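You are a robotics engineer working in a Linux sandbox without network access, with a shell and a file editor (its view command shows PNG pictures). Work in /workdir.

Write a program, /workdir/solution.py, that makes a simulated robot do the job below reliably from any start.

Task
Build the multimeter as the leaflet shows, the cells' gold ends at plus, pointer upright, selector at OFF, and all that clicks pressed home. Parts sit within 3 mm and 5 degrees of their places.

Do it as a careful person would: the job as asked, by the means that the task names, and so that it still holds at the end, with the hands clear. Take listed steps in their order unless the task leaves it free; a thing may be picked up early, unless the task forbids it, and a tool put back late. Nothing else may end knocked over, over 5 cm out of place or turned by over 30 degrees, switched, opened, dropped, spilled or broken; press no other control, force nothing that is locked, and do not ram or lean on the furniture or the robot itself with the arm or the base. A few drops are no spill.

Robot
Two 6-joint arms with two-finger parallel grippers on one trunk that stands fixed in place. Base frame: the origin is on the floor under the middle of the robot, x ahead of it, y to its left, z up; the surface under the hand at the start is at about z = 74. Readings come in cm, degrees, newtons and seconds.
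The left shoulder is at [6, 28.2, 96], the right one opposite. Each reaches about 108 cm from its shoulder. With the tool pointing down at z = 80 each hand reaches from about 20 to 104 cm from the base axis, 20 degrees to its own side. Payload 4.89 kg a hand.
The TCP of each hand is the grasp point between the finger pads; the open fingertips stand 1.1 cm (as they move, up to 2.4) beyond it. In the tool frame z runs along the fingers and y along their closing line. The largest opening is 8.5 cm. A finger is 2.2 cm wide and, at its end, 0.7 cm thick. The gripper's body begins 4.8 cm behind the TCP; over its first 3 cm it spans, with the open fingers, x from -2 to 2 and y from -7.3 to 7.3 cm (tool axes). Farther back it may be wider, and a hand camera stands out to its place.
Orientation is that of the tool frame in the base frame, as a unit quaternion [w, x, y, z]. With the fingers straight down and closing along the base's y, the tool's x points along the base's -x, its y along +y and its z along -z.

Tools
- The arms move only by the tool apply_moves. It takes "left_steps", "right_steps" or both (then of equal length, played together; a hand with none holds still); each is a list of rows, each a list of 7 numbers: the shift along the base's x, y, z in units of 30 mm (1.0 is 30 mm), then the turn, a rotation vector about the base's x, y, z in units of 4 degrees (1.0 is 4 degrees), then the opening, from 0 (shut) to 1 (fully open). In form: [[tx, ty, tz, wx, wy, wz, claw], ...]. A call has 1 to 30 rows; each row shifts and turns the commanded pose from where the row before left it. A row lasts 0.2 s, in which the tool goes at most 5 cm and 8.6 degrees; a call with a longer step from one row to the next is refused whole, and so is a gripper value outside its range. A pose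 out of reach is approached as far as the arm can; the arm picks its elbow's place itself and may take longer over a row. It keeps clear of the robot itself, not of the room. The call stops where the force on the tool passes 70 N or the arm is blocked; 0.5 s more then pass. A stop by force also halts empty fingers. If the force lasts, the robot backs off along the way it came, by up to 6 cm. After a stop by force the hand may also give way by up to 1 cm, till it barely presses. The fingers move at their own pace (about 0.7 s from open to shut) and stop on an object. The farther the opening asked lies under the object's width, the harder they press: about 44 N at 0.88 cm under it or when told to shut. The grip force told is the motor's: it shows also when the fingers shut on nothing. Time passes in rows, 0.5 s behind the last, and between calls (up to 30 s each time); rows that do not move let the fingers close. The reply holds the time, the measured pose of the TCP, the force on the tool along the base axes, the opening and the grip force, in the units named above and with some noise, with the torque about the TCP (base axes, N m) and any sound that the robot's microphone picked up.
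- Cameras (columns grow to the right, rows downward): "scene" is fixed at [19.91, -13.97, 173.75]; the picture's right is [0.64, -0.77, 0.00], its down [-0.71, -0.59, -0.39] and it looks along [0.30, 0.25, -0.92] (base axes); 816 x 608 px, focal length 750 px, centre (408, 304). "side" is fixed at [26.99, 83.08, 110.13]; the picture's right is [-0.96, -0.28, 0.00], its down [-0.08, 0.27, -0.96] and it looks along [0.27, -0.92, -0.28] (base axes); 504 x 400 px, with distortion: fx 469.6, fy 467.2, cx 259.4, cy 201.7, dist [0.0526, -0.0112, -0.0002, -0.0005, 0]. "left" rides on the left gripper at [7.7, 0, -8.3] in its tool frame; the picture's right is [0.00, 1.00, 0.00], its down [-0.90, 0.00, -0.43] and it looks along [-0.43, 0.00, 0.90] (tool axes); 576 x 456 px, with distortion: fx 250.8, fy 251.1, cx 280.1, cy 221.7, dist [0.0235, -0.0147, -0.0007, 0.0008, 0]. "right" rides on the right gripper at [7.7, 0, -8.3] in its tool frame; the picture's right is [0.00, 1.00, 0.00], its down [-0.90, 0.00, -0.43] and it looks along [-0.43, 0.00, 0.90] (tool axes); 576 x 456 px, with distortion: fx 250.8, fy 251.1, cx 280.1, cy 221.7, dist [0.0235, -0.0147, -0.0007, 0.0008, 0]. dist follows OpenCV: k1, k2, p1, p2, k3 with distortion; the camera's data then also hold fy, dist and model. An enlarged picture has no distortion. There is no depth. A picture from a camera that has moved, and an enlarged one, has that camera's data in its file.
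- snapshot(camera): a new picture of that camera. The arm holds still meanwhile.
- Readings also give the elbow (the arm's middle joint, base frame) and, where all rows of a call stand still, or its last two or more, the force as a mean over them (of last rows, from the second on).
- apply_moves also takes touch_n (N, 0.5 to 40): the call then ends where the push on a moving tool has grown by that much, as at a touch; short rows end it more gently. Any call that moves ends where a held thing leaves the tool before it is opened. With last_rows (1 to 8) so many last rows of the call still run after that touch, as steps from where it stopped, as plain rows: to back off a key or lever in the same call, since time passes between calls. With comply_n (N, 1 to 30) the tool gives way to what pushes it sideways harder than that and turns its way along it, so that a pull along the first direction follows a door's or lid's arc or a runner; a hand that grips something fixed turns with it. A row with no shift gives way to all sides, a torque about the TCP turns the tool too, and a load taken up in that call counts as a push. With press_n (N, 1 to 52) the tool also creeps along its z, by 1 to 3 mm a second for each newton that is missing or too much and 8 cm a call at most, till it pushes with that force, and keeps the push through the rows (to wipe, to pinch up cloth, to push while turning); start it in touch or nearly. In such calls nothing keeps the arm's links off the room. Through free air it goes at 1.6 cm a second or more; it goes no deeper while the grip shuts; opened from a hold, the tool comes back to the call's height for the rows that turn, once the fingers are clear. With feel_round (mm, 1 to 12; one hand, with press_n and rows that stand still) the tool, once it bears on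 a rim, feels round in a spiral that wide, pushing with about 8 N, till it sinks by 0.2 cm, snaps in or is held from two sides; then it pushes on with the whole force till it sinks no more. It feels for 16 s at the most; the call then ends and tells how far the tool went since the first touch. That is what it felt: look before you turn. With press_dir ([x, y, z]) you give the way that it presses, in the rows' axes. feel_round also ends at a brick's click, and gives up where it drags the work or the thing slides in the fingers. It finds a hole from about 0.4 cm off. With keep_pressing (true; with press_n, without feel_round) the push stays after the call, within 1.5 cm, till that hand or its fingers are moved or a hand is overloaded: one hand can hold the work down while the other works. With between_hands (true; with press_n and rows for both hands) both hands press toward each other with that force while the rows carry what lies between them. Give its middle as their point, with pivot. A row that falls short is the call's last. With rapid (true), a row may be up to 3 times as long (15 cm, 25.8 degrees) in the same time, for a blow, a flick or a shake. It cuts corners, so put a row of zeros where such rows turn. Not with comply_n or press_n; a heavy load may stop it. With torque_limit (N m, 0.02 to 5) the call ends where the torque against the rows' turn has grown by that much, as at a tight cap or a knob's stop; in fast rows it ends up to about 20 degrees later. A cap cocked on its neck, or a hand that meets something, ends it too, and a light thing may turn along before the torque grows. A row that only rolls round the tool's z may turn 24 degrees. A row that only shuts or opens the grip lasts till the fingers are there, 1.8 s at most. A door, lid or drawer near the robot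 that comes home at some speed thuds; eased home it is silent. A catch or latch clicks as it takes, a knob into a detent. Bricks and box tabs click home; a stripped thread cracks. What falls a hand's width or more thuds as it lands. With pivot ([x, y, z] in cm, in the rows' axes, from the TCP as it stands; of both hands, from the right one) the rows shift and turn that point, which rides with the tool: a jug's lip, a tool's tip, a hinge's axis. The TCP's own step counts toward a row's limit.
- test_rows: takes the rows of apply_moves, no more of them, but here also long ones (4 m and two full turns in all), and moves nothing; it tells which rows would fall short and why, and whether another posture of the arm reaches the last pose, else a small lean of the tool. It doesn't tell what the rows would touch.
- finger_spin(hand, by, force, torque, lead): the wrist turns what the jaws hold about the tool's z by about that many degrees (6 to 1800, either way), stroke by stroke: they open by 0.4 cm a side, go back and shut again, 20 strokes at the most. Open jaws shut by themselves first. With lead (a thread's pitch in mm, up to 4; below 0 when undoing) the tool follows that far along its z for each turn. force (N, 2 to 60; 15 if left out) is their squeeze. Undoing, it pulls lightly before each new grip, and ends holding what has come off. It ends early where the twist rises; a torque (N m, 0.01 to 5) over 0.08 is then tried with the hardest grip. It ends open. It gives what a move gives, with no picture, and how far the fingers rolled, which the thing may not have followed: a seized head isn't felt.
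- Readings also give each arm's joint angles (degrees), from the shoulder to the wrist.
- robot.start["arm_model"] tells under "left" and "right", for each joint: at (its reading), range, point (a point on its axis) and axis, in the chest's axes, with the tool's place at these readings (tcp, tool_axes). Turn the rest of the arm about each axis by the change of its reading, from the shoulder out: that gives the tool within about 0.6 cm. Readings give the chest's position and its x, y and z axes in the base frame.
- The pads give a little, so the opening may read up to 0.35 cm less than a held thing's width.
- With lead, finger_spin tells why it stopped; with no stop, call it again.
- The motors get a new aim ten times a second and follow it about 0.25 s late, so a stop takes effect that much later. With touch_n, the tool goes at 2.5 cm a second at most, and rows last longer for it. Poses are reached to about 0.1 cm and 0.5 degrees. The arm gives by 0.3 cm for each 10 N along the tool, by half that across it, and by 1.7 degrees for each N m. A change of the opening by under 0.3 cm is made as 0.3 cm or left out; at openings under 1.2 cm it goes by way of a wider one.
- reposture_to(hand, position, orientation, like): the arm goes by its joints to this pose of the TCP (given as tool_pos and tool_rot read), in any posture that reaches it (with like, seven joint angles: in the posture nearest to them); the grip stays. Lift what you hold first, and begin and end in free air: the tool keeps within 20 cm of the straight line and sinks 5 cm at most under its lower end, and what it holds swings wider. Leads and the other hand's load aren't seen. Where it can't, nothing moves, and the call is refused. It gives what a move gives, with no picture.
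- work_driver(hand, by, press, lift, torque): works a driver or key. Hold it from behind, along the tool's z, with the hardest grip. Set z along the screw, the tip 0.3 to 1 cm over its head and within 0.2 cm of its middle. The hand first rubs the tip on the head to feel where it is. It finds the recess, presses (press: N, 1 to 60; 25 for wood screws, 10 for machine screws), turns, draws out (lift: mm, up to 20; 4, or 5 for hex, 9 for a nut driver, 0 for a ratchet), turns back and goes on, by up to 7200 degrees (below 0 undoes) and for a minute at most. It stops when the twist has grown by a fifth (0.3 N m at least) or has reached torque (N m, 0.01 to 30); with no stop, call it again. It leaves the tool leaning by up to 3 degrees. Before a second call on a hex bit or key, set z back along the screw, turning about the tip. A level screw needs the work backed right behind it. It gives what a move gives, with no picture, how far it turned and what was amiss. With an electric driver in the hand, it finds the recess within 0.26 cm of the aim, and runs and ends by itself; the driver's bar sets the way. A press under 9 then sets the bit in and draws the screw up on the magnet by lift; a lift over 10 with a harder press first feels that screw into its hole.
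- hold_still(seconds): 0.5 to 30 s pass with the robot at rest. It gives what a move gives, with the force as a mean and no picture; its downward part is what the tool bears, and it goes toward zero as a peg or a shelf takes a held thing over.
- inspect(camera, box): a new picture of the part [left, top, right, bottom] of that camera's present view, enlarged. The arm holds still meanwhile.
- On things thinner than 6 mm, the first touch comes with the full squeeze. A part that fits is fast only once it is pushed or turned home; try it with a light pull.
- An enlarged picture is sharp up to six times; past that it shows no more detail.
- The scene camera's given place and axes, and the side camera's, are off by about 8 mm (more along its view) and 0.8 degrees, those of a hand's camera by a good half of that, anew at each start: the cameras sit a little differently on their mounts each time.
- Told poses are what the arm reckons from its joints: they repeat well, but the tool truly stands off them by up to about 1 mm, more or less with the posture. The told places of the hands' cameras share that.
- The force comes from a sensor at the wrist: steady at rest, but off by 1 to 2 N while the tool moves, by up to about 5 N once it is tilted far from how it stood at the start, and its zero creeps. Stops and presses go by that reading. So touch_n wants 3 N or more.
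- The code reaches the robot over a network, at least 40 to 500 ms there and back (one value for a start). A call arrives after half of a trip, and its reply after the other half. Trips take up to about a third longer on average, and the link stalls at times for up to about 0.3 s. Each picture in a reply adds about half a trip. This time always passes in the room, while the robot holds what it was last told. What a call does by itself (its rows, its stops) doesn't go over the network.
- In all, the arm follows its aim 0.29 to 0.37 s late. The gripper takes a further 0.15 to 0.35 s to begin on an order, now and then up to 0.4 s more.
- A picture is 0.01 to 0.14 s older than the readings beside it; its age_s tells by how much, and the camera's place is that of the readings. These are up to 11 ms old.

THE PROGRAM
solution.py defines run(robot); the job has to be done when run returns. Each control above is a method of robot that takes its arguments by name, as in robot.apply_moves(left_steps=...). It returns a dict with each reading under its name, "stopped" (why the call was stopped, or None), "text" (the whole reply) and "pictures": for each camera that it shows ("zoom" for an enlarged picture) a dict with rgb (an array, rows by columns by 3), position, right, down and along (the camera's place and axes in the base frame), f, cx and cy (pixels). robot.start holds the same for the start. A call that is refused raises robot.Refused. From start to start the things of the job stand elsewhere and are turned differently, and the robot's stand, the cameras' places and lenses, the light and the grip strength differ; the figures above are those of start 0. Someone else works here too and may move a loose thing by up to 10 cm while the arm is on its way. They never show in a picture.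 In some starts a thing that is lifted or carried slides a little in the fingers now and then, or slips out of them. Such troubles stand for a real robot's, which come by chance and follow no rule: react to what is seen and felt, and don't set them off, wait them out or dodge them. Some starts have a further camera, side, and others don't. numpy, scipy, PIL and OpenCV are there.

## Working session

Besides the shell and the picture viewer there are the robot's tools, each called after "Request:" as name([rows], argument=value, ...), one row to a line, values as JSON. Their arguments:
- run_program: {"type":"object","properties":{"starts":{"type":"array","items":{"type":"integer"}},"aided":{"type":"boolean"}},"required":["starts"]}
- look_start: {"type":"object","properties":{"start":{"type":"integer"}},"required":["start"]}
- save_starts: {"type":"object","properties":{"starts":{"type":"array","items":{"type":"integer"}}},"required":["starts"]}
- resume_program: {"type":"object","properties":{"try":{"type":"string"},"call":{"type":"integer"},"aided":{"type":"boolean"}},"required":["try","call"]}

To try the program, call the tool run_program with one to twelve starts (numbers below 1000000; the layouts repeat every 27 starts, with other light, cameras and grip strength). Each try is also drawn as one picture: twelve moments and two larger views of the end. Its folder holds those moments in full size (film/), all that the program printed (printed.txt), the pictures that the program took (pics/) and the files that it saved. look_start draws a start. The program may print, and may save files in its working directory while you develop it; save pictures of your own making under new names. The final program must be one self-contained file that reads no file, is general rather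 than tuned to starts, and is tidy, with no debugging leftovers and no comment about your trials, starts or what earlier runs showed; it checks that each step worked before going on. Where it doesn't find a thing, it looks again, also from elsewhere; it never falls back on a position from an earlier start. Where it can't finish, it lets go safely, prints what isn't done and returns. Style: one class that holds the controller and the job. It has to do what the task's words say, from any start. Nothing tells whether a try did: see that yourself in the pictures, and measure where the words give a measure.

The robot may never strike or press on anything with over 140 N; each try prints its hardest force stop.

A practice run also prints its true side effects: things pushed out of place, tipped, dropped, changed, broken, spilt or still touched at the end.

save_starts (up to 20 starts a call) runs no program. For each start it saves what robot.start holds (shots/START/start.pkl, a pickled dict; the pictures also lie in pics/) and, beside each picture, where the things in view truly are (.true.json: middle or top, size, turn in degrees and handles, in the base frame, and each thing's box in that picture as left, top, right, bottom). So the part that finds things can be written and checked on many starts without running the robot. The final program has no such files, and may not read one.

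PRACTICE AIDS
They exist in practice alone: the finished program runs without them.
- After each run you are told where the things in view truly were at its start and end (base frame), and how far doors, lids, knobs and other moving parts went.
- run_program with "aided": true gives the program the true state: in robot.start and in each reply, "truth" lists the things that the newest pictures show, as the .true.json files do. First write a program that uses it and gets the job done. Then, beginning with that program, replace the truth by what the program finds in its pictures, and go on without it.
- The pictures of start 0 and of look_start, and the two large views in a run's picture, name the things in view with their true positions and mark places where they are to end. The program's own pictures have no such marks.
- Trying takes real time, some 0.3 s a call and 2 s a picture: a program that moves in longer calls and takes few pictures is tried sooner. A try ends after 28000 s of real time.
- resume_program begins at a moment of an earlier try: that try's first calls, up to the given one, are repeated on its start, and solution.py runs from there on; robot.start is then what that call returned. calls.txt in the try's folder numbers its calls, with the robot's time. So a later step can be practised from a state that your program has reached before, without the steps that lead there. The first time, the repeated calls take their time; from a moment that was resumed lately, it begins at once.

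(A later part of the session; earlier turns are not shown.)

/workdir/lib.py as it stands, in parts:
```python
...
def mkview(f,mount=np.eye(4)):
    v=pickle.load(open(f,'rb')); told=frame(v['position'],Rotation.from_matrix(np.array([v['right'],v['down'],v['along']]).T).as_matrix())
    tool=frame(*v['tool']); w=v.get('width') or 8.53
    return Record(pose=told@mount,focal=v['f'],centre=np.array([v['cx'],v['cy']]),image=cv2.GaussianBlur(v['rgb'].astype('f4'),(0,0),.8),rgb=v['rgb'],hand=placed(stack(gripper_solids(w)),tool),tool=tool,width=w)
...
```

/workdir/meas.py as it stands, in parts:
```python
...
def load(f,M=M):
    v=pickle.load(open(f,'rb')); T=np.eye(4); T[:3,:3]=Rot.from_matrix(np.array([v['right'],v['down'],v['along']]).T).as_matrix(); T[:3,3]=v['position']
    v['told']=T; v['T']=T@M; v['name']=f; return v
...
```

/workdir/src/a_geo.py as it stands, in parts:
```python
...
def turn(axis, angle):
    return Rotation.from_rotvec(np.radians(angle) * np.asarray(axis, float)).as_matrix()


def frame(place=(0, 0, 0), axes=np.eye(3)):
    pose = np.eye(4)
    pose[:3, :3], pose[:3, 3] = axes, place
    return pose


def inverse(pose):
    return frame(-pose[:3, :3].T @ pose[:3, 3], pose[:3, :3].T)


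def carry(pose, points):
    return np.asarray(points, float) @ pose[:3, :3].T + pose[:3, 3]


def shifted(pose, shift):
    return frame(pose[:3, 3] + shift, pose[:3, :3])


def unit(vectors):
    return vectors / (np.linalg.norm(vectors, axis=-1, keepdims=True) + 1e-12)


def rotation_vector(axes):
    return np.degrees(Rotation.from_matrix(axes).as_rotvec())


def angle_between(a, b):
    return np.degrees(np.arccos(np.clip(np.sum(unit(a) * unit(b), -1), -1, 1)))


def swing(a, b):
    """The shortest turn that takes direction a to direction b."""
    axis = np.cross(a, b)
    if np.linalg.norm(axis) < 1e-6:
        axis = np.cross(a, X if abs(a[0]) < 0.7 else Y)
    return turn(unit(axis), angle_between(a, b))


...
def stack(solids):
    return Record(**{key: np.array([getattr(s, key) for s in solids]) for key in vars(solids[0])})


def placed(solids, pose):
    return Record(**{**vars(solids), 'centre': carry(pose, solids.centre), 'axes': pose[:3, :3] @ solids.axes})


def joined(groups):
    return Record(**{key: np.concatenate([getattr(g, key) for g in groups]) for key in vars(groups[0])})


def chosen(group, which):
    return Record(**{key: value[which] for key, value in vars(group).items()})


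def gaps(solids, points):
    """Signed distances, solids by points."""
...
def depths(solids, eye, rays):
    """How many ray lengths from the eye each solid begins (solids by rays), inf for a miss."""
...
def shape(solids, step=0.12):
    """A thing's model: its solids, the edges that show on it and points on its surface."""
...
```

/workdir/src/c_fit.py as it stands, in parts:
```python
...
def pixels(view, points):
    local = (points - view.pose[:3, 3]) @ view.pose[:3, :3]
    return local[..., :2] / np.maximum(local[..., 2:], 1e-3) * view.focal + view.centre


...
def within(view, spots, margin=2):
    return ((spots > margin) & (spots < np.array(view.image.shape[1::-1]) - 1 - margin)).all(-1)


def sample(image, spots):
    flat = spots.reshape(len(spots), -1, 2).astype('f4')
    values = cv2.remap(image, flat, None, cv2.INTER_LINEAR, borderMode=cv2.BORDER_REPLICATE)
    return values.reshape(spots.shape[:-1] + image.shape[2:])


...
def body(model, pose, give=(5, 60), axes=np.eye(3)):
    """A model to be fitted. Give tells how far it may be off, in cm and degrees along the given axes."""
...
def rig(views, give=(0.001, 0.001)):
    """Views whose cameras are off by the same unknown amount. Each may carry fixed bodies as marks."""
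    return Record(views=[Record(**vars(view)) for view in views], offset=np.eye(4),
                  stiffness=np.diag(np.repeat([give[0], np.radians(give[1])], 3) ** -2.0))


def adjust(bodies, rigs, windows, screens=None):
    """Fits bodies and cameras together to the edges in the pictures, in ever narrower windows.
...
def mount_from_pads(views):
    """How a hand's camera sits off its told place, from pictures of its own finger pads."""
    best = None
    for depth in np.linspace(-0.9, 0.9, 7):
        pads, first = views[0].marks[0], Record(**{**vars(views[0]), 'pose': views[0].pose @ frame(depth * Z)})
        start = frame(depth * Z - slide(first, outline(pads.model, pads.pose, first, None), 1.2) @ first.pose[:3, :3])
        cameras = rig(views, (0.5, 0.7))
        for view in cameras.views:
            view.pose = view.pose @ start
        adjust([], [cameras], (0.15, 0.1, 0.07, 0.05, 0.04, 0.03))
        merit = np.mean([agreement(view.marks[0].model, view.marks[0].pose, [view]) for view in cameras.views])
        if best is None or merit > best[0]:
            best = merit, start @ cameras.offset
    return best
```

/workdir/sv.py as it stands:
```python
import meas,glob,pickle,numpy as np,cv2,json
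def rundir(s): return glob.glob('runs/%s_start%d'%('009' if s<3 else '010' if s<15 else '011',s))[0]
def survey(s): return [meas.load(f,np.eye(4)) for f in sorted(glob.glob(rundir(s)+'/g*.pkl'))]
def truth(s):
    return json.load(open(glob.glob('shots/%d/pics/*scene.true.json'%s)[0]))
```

View /workdir/v/a.png

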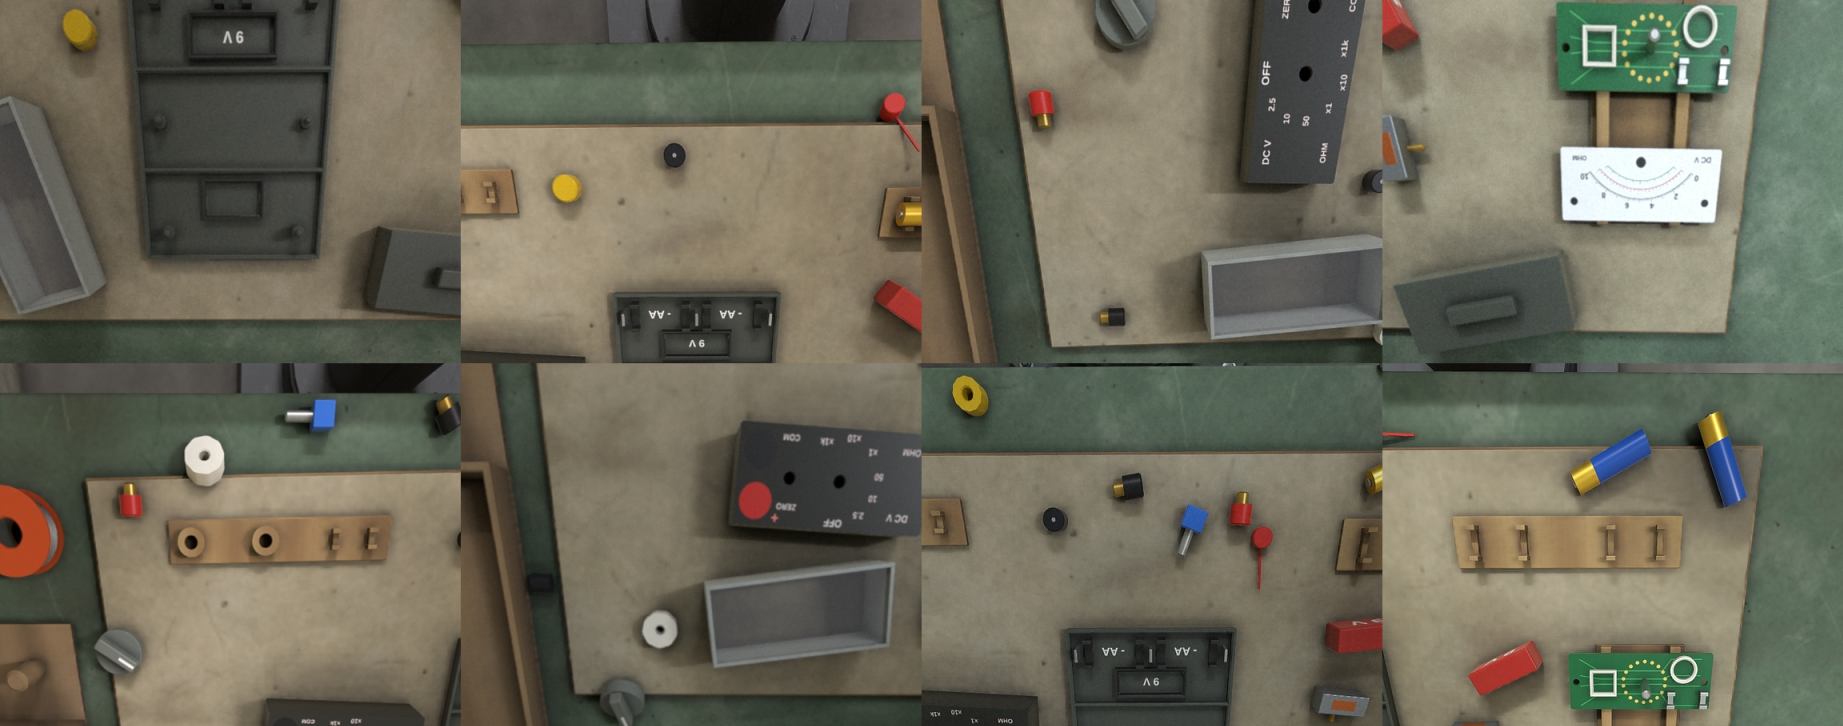

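```bash
cd /workdir && sed -i 's/np.linspace(-0.9, 0.9, 7)/np.linspace(-1.2, 1.2, 9)/' src/c_fit.py && cat > src/d_find.py <<'E'


# ---------------------------------------------------------------- finding things by colour and shape

# Per tone: log brightness, log red/green and log blue/green relative to the mat, then their spreads.
COLOURS = np.array([
    [-0.25, 0.00, 0.00, 0.40, 0.028, 0.036], [-0.45, -0.22, 0.02, 0.38, 0.036, 0.040],
    [-0.40, 0.13, -0.13, 0.42, 0.045, 0.060], [-0.85, 0.95, 0.05, 0.55, 0.230, 0.130],
    [-0.45, -0.65, 0.75, 0.50, 0.200, 0.230], [0.00, 0.16, -0.95, 0.55, 0.100, 0.300],
    [-0.30, 0.60, -0.42, 0.45, 0.170, 0.180], [-0.25, -0.80, -0.22, 0.45, 0.170, 0.110],
    [0.40, -0.07, 0.15, 0.22, 0.040, 0.055], [0.05, -0.07, 0.16, 0.45, 0.040, 0.055],
    [-0.25, -0.09, 0.18, 0.38, 0.040, 0.060], [-0.40, -0.12, 0.12, 0.33, 0.035, 0.045],
    [-0.75, -0.11, 0.11, 0.30, 0.040, 0.055], [-1.20, -0.07, 0.15, 0.36, 0.060, 0.090]], 'f4')
UP = [Z]
LEANING = [turn(Y, a) @ Z for a in (32, 90, 148)]
FACES = [Z, -Z, X, Y, -Y]
# Per kind: the directions in the part that may point up, and after how many degrees of yaw it looks the same.
RESTS = dict(
    case=[(Z, 360)], board=[(Z, 360)], scale=[(Z, 360)], panel=[(Z, 360)], cover=[(Z, 180)], window=[(Z, 180)],
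    battery=[(Z, 180), (Y, 180), (X, 180)],
    cell=[(turn(Y, a) @ Z, 360) for a in (68, 90, 112)] + [(Z, 1), (-Z, 1)],
    fuse=[(X, 180), (turn(Y, 70) @ Z, 360)],
    movement=[(up, 360) for up in FACES],
    selector=[(Z, 360), (-Z, 180)] + [(turn(axis, a) @ Z, 360) for axis in (X, Y) for a in (-32, 32)] + [(X, 360)],
    rotor=[(Z, 1), (turn(Y, 35) @ Z, 360), (X, 180)],
    trimmer=[(Z, 90)] + [(turn(Y, a) @ Z, 360) for a in (30, 62, 90, 115)],
    pointer=[(Z, 360), (-Z, 360)] + [(turn(axis, a) @ Z, 360) for axis in (X, Y) for a in (-28, 28)]
    + [(unit(s * X + 0.2 * Y), 360) for s in PAIR],
    wheel=[(Z, 1), (-Z, 1)] + [(up, 360) for up in LEANING], buzzer=[(Z, 1), (-Z, 1)] + [(up, 360) for up in LEANING],
    red_jack=[(Z, 1), (-Z, 1)] + [(turn(Y, a) @ Z, 360) for a in (60, 90, 120)])
RESTS['black_jack'] = RESTS['red_jack']


def colour_features(colours):
    logs = np.log(colours + 4.0)
    return np.stack([logs[..., 1], logs[..., 0] - logs[..., 1], logs[..., 2] - logs[..., 1]], -1)


def mat_colour(view, tint):
    """The features of the lit mat in this view, given the mat's tint in this camera."""
    features = colour_features(view.image[::4, ::4].reshape(-1, 3))
    for tone, gain in ((MAT, 0), (TABLE, 0.25)):
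        alike = np.linalg.norm(features[:, 1:] - tint - COLOURS[tone, 1:3], axis=1) < 0.05
        if alike.mean() > 0.03:
            return np.r_[np.percentile(features[alike, 0], 70) + gain, tint]
    return np.r_[np.percentile(features[:, 0], 90), tint]


def evidence(view, spots):
    """For each spot how well its colour suits each tone (-1 to 1), and how unlike the bench it is (0 to 1)."""
    features = colour_features(sample(view.image, spots)) - view.white.astype('f4')
    noise = 1 + 0.5 * np.clip(-features[..., :1] - 0.5, 0, 1.5) * np.array([0, 1, 1], 'f4')
    distance = np.linalg.norm((features[..., None, :] - COLOURS[:, :3]) / COLOURS[:, 3:] / noise[..., None, :], axis=-1)
    ground = distance[..., :RED].min(-1)
    return np.clip((np.minimum(ground, 3.8)[..., None] - distance) / 1.2, -1, 1), np.clip((ground - 2) / 1.5, 0, 1)


def level_grid(pose, xs, ys, z):
    return carry(pose, np.stack([*np.meshgrid(xs, ys), np.full((len(ys), len(xs)), z)], -1))


def first_hits(solids, eye, rays):
    """The distance and the tone of what each ray meets first; tone -1 where it meets nothing."""
    flat = rays.reshape(-1, 3)
    aim, sight = unit(unit(flat).mean(0)), solids.centre - eye
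    size = np.degrees(np.arcsin(np.minimum(np.linalg.norm(solids.half, axis=1) / np.linalg.norm(sight, axis=1), 1)))
    solids = chosen(solids, angle_between(sight, aim) - size < angle_between(flat, aim).max())
    if not len(solids.half):
        return np.full(rays.shape[:-1], np.inf), np.full(rays.shape[:-1], -1)
    found = depths(solids, eye, flat)
    distance = found.min(0)
    return distance.reshape(rays.shape[:-1]), np.where(distance < np.inf, solids.tone[found.argmin(0)], -1).reshape(rays.shape[:-1])


def find_mat(views):
    """The bench's pose, from the mat: a redder rectangle on the green table."""
    xs, ys = np.arange(10, 100, 0.5), np.arange(-60, 60, 0.5)
    ground = level_grid(np.eye(4), xs, ys, 74.9)
    total, count = np.zeros(ground.shape[:2] + (3,)), np.zeros(ground.shape[:2] + (1,))
    for view in views:
        spots = pixels(view, ground)
        shown = within(view, spots) & (first_hits(view.hand, view.pose[:3, 3], ground - view.pose[:3, 3])[1] < 0)
        features = colour_features(sample(view.image, spots))
        total += (features - np.median(features[shown], 0)) * shown[..., None]
        count += shown[..., None]
    redness = np.clip(total / np.maximum(count, 1), -0.15, 0.15)[..., 1].astype('f4')
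    local = np.stack(np.meshgrid(*[np.arange(-40, 40.1, 0.5)] * 2), -1)
    best = None
    for yaw in np.arange(-114, -65, 1.5):
        x, y = np.moveaxis(local @ turn(Z, yaw)[:2, :2], -1, 0)
        border = np.maximum(np.abs(x) - 33, np.abs(y + 3) - 16.5)
        merit = cv2.filter2D(redness, -1, (-np.sign(border) * (np.abs(border) < 2.2)).astype('f4'), borderType=cv2.BORDER_CONSTANT)
        if best is None or merit.max() > best[0]:
            best = merit.max(), frame(ground.reshape(-1, 3)[merit.argmax()], turn(Z, yaw))
    return best[1]


def mat_tint(views, bench):
    points = level_grid(bench, np.arange(-31, 31, 0.5), np.arange(-18, 12, 0.5), 0).reshape(-1, 1, 3)
    found = np.concatenate([colour_features(sample(v.image, pixels(v, points)))[within(v, pixels(v, points))] for v in views])
    tints = found[found[:, 0] > np.percentile(found[:, 0], 40), 1:]
    tint = np.median(tints, 0)
    for _ in range(3):
        tint = tints[np.linalg.norm(tints - tint, axis=1) < 0.06].mean(0)
    return tint


def colour_maps(view, points, known):
    """Evidence on a grid of points. Where known solids show, their colours count for no other thing."""
    eye, spots = view.pose[:3, 3], pixels(view, points)
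    suits, strange = evidence(view, spots)
    distance, tone = first_hits(joined([known, view.hand]), eye, points - eye)
    taken = cv2.dilate((tone >= RED).astype('u1'), np.ones((3, 3), 'u1')) > 0
    suits[taken] = np.minimum(suits[taken], -0.4)
    strange[taken] = 0
    return Record(suits=suits, strange=strange, shown=within(view, spots), distance=distance, rays=points - eye, eye=eye)


def likely_places(kind, views, bench, known, count):
    """The points on and around the mat where most of this kind's colours gather."""
    model = SHAPES[kind]
    step, flat = (0.25, False) if model.radius < 4 else (0.5, True)
    height = dict(case=0.6, board=1.6, scale=1.5, panel=3.2, cover=3.2, window=4.0).get(kind, 0.5)
    points = level_grid(bench, np.arange(-43, 43, step), np.arange(-27, 20, step), height)
    size = model.solids.half.prod(1) * ~model.solids.flat
    tones = np.unique(model.solids.tone[size > 0.3 * size.max()])
    total, weight, clutter = (np.zeros(points.shape[:2], 'f4') for _ in range(3))
    for view in views:
        rows, columns = np.nonzero(within(view, pixels(view, points)))
        if len(rows):
            part = np.s_[rows.min():rows.max() + 1, columns.min():columns.max() + 1]
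            maps = colour_maps(view, points[part], known)
            share = maps.shown * unit(maps.rays)[..., 2] ** 12 * view.focal
            total[part] += share * np.maximum(maps.suits[..., tones].max(-1), 0)
            clutter[part] += share * maps.strange
            weight[part] += share
    suits, clutter = (m / np.maximum(weight, 1e-6) for m in (total, clutter))
    inner = 0.8 * np.sqrt(np.prod(np.sort(np.ptp(model.skin, axis=0))[1:]) / np.pi) * (0.6 if kind == 'pointer' else 1)
    reach = int((model.radius + 1) / step) + 1
    radius = step * np.hypot(*np.mgrid[-reach:reach + 1, -reach:reach + 1])
    core, ring = (radius < inner).astype('f4'), (np.abs(radius - model.radius - 0.6) < 0.4).astype('f4')
    merit = cv2.filter2D(suits, -1, core / core.sum()) - (0.5 if flat else 0.8) * cv2.filter2D(clutter, -1, ring / ring.sum())
    places = []
    for _ in range(count):
        row, column = np.unravel_index(merit.argmax(), merit.shape)
        if merit[row, column] < 0.04:
            break
        places.append(points[row, column])
        cv2.circle(merit, (int(column), int(row)), int(max(model.radius, 1.5) / step), -1, -1)
    return places


def facing_grid(view, point, half, step):
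    """A square grid through the point that faces the camera."""
    line = np.arange(-int(half / step), int(half / step) + 1) * step
    axes = swing(view.pose[:3, 2], unit(point - view.pose[:3, 3])) @ view.pose[:3, :3]
    return level_grid(frame(point, axes), line, line, 0)


def grid_step(model):
    return np.clip(model.radius / 22, 0.07, 0.3)


def surround(tones, step):
    cover = (tones >= 0).astype('u1')
    near, far = (cv2.dilate(cover, cv2.getStructuringElement(cv2.MORPH_ELLIPSE, (2 * n + 1,) * 2))
                 for n in (1, 2 + int(0.25 / step)))
    return far > near


def colour_match(model, pose, views, known):
    """How well the pictures' colours bear out this pose: 1 at best, below 0 if they speak against it."""
    total = weight = 0
    step, middle = grid_step(model), carry(pose, model.middle)
    for view in views:
        if within(view, pixels(view, middle), -0.5 * view.focal * model.radius / np.linalg.norm(middle - view.pose[:3, 3])):
            maps = colour_maps(view, facing_grid(view, middle, model.radius + 0.5, step), known)
            distance, tones = first_hits(placed(model.solids, pose), maps.eye, maps.rays)
            inside = (tones >= 0) & maps.shown & (distance < maps.distance + 0.02)
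            ring = surround(tones, step) & maps.shown
            if inside.sum() > 0.3 * (tones >= 0).sum() and ring.any():
                suits = np.take_along_axis(maps.suits, np.maximum(tones, 0)[..., None], 2)[..., 0]
                share = inside.sum() * view.focal / np.linalg.norm(middle - maps.eye)
                total += share * (suits[inside].mean() - 1.5 * maps.strange[ring].mean())
                weight += share
    return total / weight if weight else -1.0


def resting(model, pose, ground):
    """The pose lowered or raised till the model just lies on the solids."""
    skin = carry(pose, model.skin[::1 + len(model.skin) // 400])
    near = chosen(ground, gaps(ground, skin.mean(0)[None])[:, 0] < model.radius + 3)
    lifts = np.arange(2.0, -3.0, -0.05)
    touching = [gaps(near, skin + lift * Z).min() < -0.06 for lift in lifts[::4]]
    first = 4 * max(np.argmax(touching) - 1, 0)
    free = [lift for lift in lifts[first:first + 5] if gaps(near, skin + lift * Z).min() >= -0.06]
    return shifted(pose, (min(free, default=0) + 0.04) * Z) if any(touching) else pose


def guesses(kind, point, view, known, count, slack):
    """Poses near the point whose pictures would best resemble this view."""
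    model = SHAPES[kind]
    step = grid_step(model)
    margin = int(slack / step) + 1
    points = facing_grid(view, point, model.radius + 0.5 + margin * step, step)
    maps = colour_maps(view, points, known)
    suits, strange = np.where(maps.shown[..., None], maps.suits, 0), maps.strange * maps.shown
    rays, found = maps.rays[margin:-margin, margin:-margin], []
    for up, period in RESTS[kind]:
        for yaw in np.arange(0, period, 6 if model.radius > 4 else 12 if model.radius > 1.6 and up[2] > 0.99 else 18):
            axes = turn(Z, yaw) @ swing(up, Z)
            pose = frame(point - axes @ model.middle, axes)
            tones = first_hits(placed(model.solids, pose), maps.eye, rays)[1]
            merit = -0.7 * cv2.matchTemplate(strange, surround(tones, step).astype('f4'), cv2.TM_CCORR)
            for tone in np.unique(tones[tones >= 0]):
                merit += cv2.matchTemplate(suits[..., tone], (tones == tone).astype('f4'), cv2.TM_CCORR)
            row, column = np.unravel_index(merit.argmax(), merit.shape)
            middle = points[row + len(rays) // 2, column + len(rays) // 2]
            found.append((merit.max(), shifted(pose, middle - point)))
    poses = []
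    for _, pose in sorted(found, key=lambda guess: -guess[0]):
        if len(poses) < count and all(np.linalg.norm(rotation_vector(pose[:3, :3] @ p[:3, :3].T)) > 25 for p in poses):
            poses.append(pose)
    return poses


def on_ground(model, pose, eye, ground):
    """The pose moved along the line of sight till the model lies on the solids."""
    sight = carry(pose, model.middle) - eye
    for _ in range(2):
        pose = shifted(pose, sight / sight[2] * (resting(model, pose, ground)[2, 3] - pose[2, 3]))
    return pose


def rate(model, pose, views, known, give=(0.35, 20), windows=(0.3, 0.2, 0.14, 0.1, 0.07, 0.05)):
    """Fits a pose to the views and rates it by colours and edges."""
    thing = body(model, pose, give)
    screens = chosen(known, ~known.flat & (gaps(known, carry(pose, model.middle)[None])[:, 0] < model.radius + 6))
    adjust([thing], [rig(views)], windows, screens)
    thing.colour = colour_match(model, thing.pose, views, known)
    thing.merit = 0.5 * thing.colour + 0.5 * thing.match
    return thing


def recognise(kind, point, views, known, ground, count=4, slack=None):
    """The best fit of this kind of part near the point, or None if no view shows the place."""
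    model = SHAPES[kind]
    views = [v for v in views if within(v, pixels(v, point), -60 * (model.radius > 4))]
    if not views:
        return None

    def worth(view):
        maps = colour_maps(view, facing_grid(view, point, model.radius, model.radius / 4), known)
        clear = maps.shown & (maps.distance > 1 - 1.2 / np.linalg.norm(point - maps.eye))
        return clear.mean() ** 3 * unit(point - maps.eye)[2] ** 2 * np.sqrt(view.focal / np.linalg.norm(point - maps.eye))

    views = sorted(views, key=worth, reverse=True)[:4]
    poses = guesses(kind, point, views[0], known, count, slack or 0.5 + 0.45 * model.radius)
    fits = [rate(model, on_ground(model, pose, views[0].pose[:3, 3], ground), views, known) for pose in poses]
    return max(fits, key=lambda thing: thing.merit)
E
cat > t2.py <<'E'
from lib import *
M=pickle.load(open('v/mounts.pkl','rb'))
def setup(s):
    hand=lambda f:'left' if 'left' in f else 'right'
    O={h:mkview(rundir(s)+'/over_%s.pkl'%h,M[s,h]) for h in('left','right')}
    F=find_mat(list(O.values()))
    tint={h:mat_tint([O[h]],F) for h in O}
    V=[]
    for f in sorted(glob.glob(rundir(s)+'/g*.pkl'))+sorted(glob.glob(rundir(s)+'/over*.pkl')):
        v=mkview(f,M[s,hand(f)]); v.white=mat_colour(v,tint[hand(f)]); V.append(v)
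    b=body(SHAPES['bench'],F,((1,1,.3),(.05,.05,2))); adjust([b],[rig(V[:6])],(.8,.5,.3,.2,.1))
    return V,b.pose,F,tint
if __name__=='__main__':
  for s in range(27):
    V,B,F,tint=setup(s)
    T=truth(s)['things']; b=[x for x in T if x['name']=='range board'][0]; G=frame((*b['centre'][:2],74.9),turn(Z,b['yaw']))@frame((25.5,4.7,0))
    print(s,(inverse(G)@F)[:3,3].round(1),(inverse(G)@B)[:3,3].round(2),rotation_vector((inverse(G)@B)[:3,:3]).round(1),tint['left'].round(2),tint['right'].round(2),np.round([v.white[0] for v in V],1))
E
time python3 t2.py
```

```text
0 [0.  0.4 0. ] [ 0.03  0.08 -0.24] [-0.   0.  -0.5] [ 0.09 -0.19] [ 0.02 -0.15] [4.7 5.1 4.9 5.  4.8 5.1 4.8 5. ]
1 [0.  0.4 0. ] [ 0.05  0.18 -0.33] [-0.   0.  -0.1] [ 0.05 -0.17] [ 0.09 -0.19] [5.1 4.8 5.1 4.9 5.  5.  5.1 4.9]
2 [-0.1 -0.3  0. ] [-0.14  0.12 -0.09] [-0.  -0.   0.3] [ 0.1  -0.17] [ 0.06 -0.16] [5.1 5.  4.8 5.  5.  4.9 5.  4.9]
3 [ 0.  -0.1  0. ] [ 0.1  -0.05 -0.22] [ 0.  -0.  -0.3] [ 0.05 -0.17] [ 0.08 -0.19] [5.  5.  5.1 4.9 5.1 5.  5.  5. ]
4 [ 0.  -0.1  0. ] [ 0.06 -0.1  -0.23] [-0.  -0.  -0.1] [ 0.07 -0.16] [ 0.08 -0.16] [5.  5.  4.9 5.  4.9 5.  5.  5.1]
5 [0.1 0.1 0. ] [ 0.02  0.14 -0.3 ] [-0.  -0.   0.2] [ 0.12 -0.2 ] [ 0.02 -0.15] [5.1 5.2 4.9 5.2 5.  5.2 5.  5. ]
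6 [0.  0.4 0. ] [ 0.03  0.17 -0.31] [-0.  -0.  -0.1] [ 0.05 -0.13] [ 0.04 -0.15] [4.9 5.1 5.  5.2 5.  5.2 5.  5.3]
7 [0.3 0.1 0. ] [ 0.03  0.08 -0.31] [0.  0.  0.2] [ 0.03 -0.15] [ 0.08 -0.21] [5.1 5.1 5.1 4.9 5.1 5.1 5.1 5. ]
8 [ 0.  -0.1  0. ] [-0.03 -0.17 -0.31] [-0.   0.  -0.2] [ 0.07 -0.17] [ 0.06 -0.15] [4.8 5.  4.9 5.  4.9 5.  5.  5.1]
9 [ 0.2 -0.   0. ] [-0.04 -0.01 -0.28] [-0.   0.   0.1] [ 0.04 -0.15] [ 0.09 -0.18] [5.  5.  5.1 4.9 5.1 5.  5.  5. ]
10 [-0.1  0.1  0. ] [ 0.01 -0.05 -0.22] [-0.  -0.   0.3] [ 0.06 -0.19] [ 0.06 -0.2 ] [5.  5.  4.9 5.1 5.  5.  5.  5. ]
11 [-0. -0.  0.] [-0.07 -0.04 -0.19] [-0.  -0.   0.1] [ 0.11 -0.18] [ 0.06 -0.16] [5.  5.1 4.9 5.  5.  5.1 5.  5.1]
12 [-0.  -0.6  0. ] [ 0.03 -0.18 -0.16] [ 0.  -0.   0.5] [ 0.08 -0.19] [ 0.09 -0.19] [4.9 4.8 4.8 4.9 4.9 4.9 5.  4.9]
13 [ 0.  -0.1  0. ] [ 0.08 -0.07 -0.3 ] [-0.  -0.   0.2] [ 0.07 -0.19] [ 0.06 -0.17] [4.9 4.8 4.8 4.8 5.1 4.8 5.  4.8]
14 [ 0.  -0.1  0. ] [ 0.01 -0.12 -0.23] [-0.  -0.  -0.1] [ 0.09 -0.18] [ 0.06 -0.17] [4.8 4.8 4.8 4.9 4.8 4.9 4.9 4.9]
15 [ 0.1 -0.4  0. ] [ 0.05 -0.15 -0.38] [-0.  0.  0.] [ 0.04 -0.14] [ 0.13 -0.22] [5.  5.  5.  5.1 5.  5.  5.1 5. ]
16 [ 0.  -0.3  0. ] [ 0.19 -0.1  -0.12] [-0.   0.  -0.4] [ 0.07 -0.19] [ 0.08 -0.17] [5.  5.  4.9 4.9 5.  5.  4.9 5. ]
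17 [0.1 0.1 0. ] [-0.03 -0.04 -0.35] [-0.  -0.  -0.2] [ 0.11 -0.2 ] [ 0.09 -0.19] [4.9 5.  4.8 5.  4.9 5.  5.  5. ]
18 [ 0.  -0.6  0. ] [ 0.02 -0.19 -0.18] [-0. -0.  0.] [ 0.04 -0.18] [ 0.06 -0.19] [4.8 5.  4.8 5.  4.8 5.  4.9 4.9]
19 [ 0.  -0.6  0. ] [ 0.07 -0.22 -0.13] [ 0.   0.  -0.4] [ 0.02 -0.13] [ 0.05 -0.16] [5.1 4.8 5.2 4.7 5.1 4.8 5.2 4.8]
20 [-0.2 -0.4  0. ] [ 0.13 -0.13 -0.08] [-0.  -0.  -0.5] [ 0.01 -0.14] [ 0.01 -0.13] [4.9 4.8 4.7 4.9 4.8 4.8 4.9 4.9]
21 [-0.  -0.1  0. ] [ 0.01 -0.08 -0.23] [-0.  -0.   0.1] [ 0.13 -0.2 ] [ 0.05 -0.16] [5.  5.  5.  4.9 5.  5.  5.  5. ]
22 [-0.   0.1  0. ] [-0.03 -0.21 -0.31] [-0.  -0.  -0.3] [ 0.05 -0.17] [ 0.1 -0.2] [5.  5.  4.9 4.9 5.  5.  5.1 5.1]
23 [ 0.1 -0.1  0. ] [-0.04  0.08 -0.32] [-0. -0.  0.] [ 0.1  -0.19] [ 0.09 -0.19] [4.9 4.9 5.  4.9 4.9 5.  4.9 5. ]
24 [ 0.  -0.1  0. ] [-0.05 -0.11 -0.27] [-0.  -0.   0.1] [ 0.1  -0.22] [ 0.09 -0.2 ] [4.9 4.9 4.9 5.  4.9 5.  4.9 5. ]
25 [0.  0.4 0. ] [-0.04  0.13 -0.28] [ 0.  -0.  -0.1] [ 0.04 -0.17] [ 0.05 -0.17] [5.  5.  5.  4.9 5.  5.  4.9 5. ]
26 [ 0.  -0.1  0. ] [ 0.02 -0.01 -0.27] [-0. -0.  0.] [ 0.08 -0.19] [ 0.1  -0.18] [5.1 5.1 4.9 5.2 5.1 5.2 5.2 5.2]
real	0m14.697s
user	0m11.339s
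sys	0m0.377s
```

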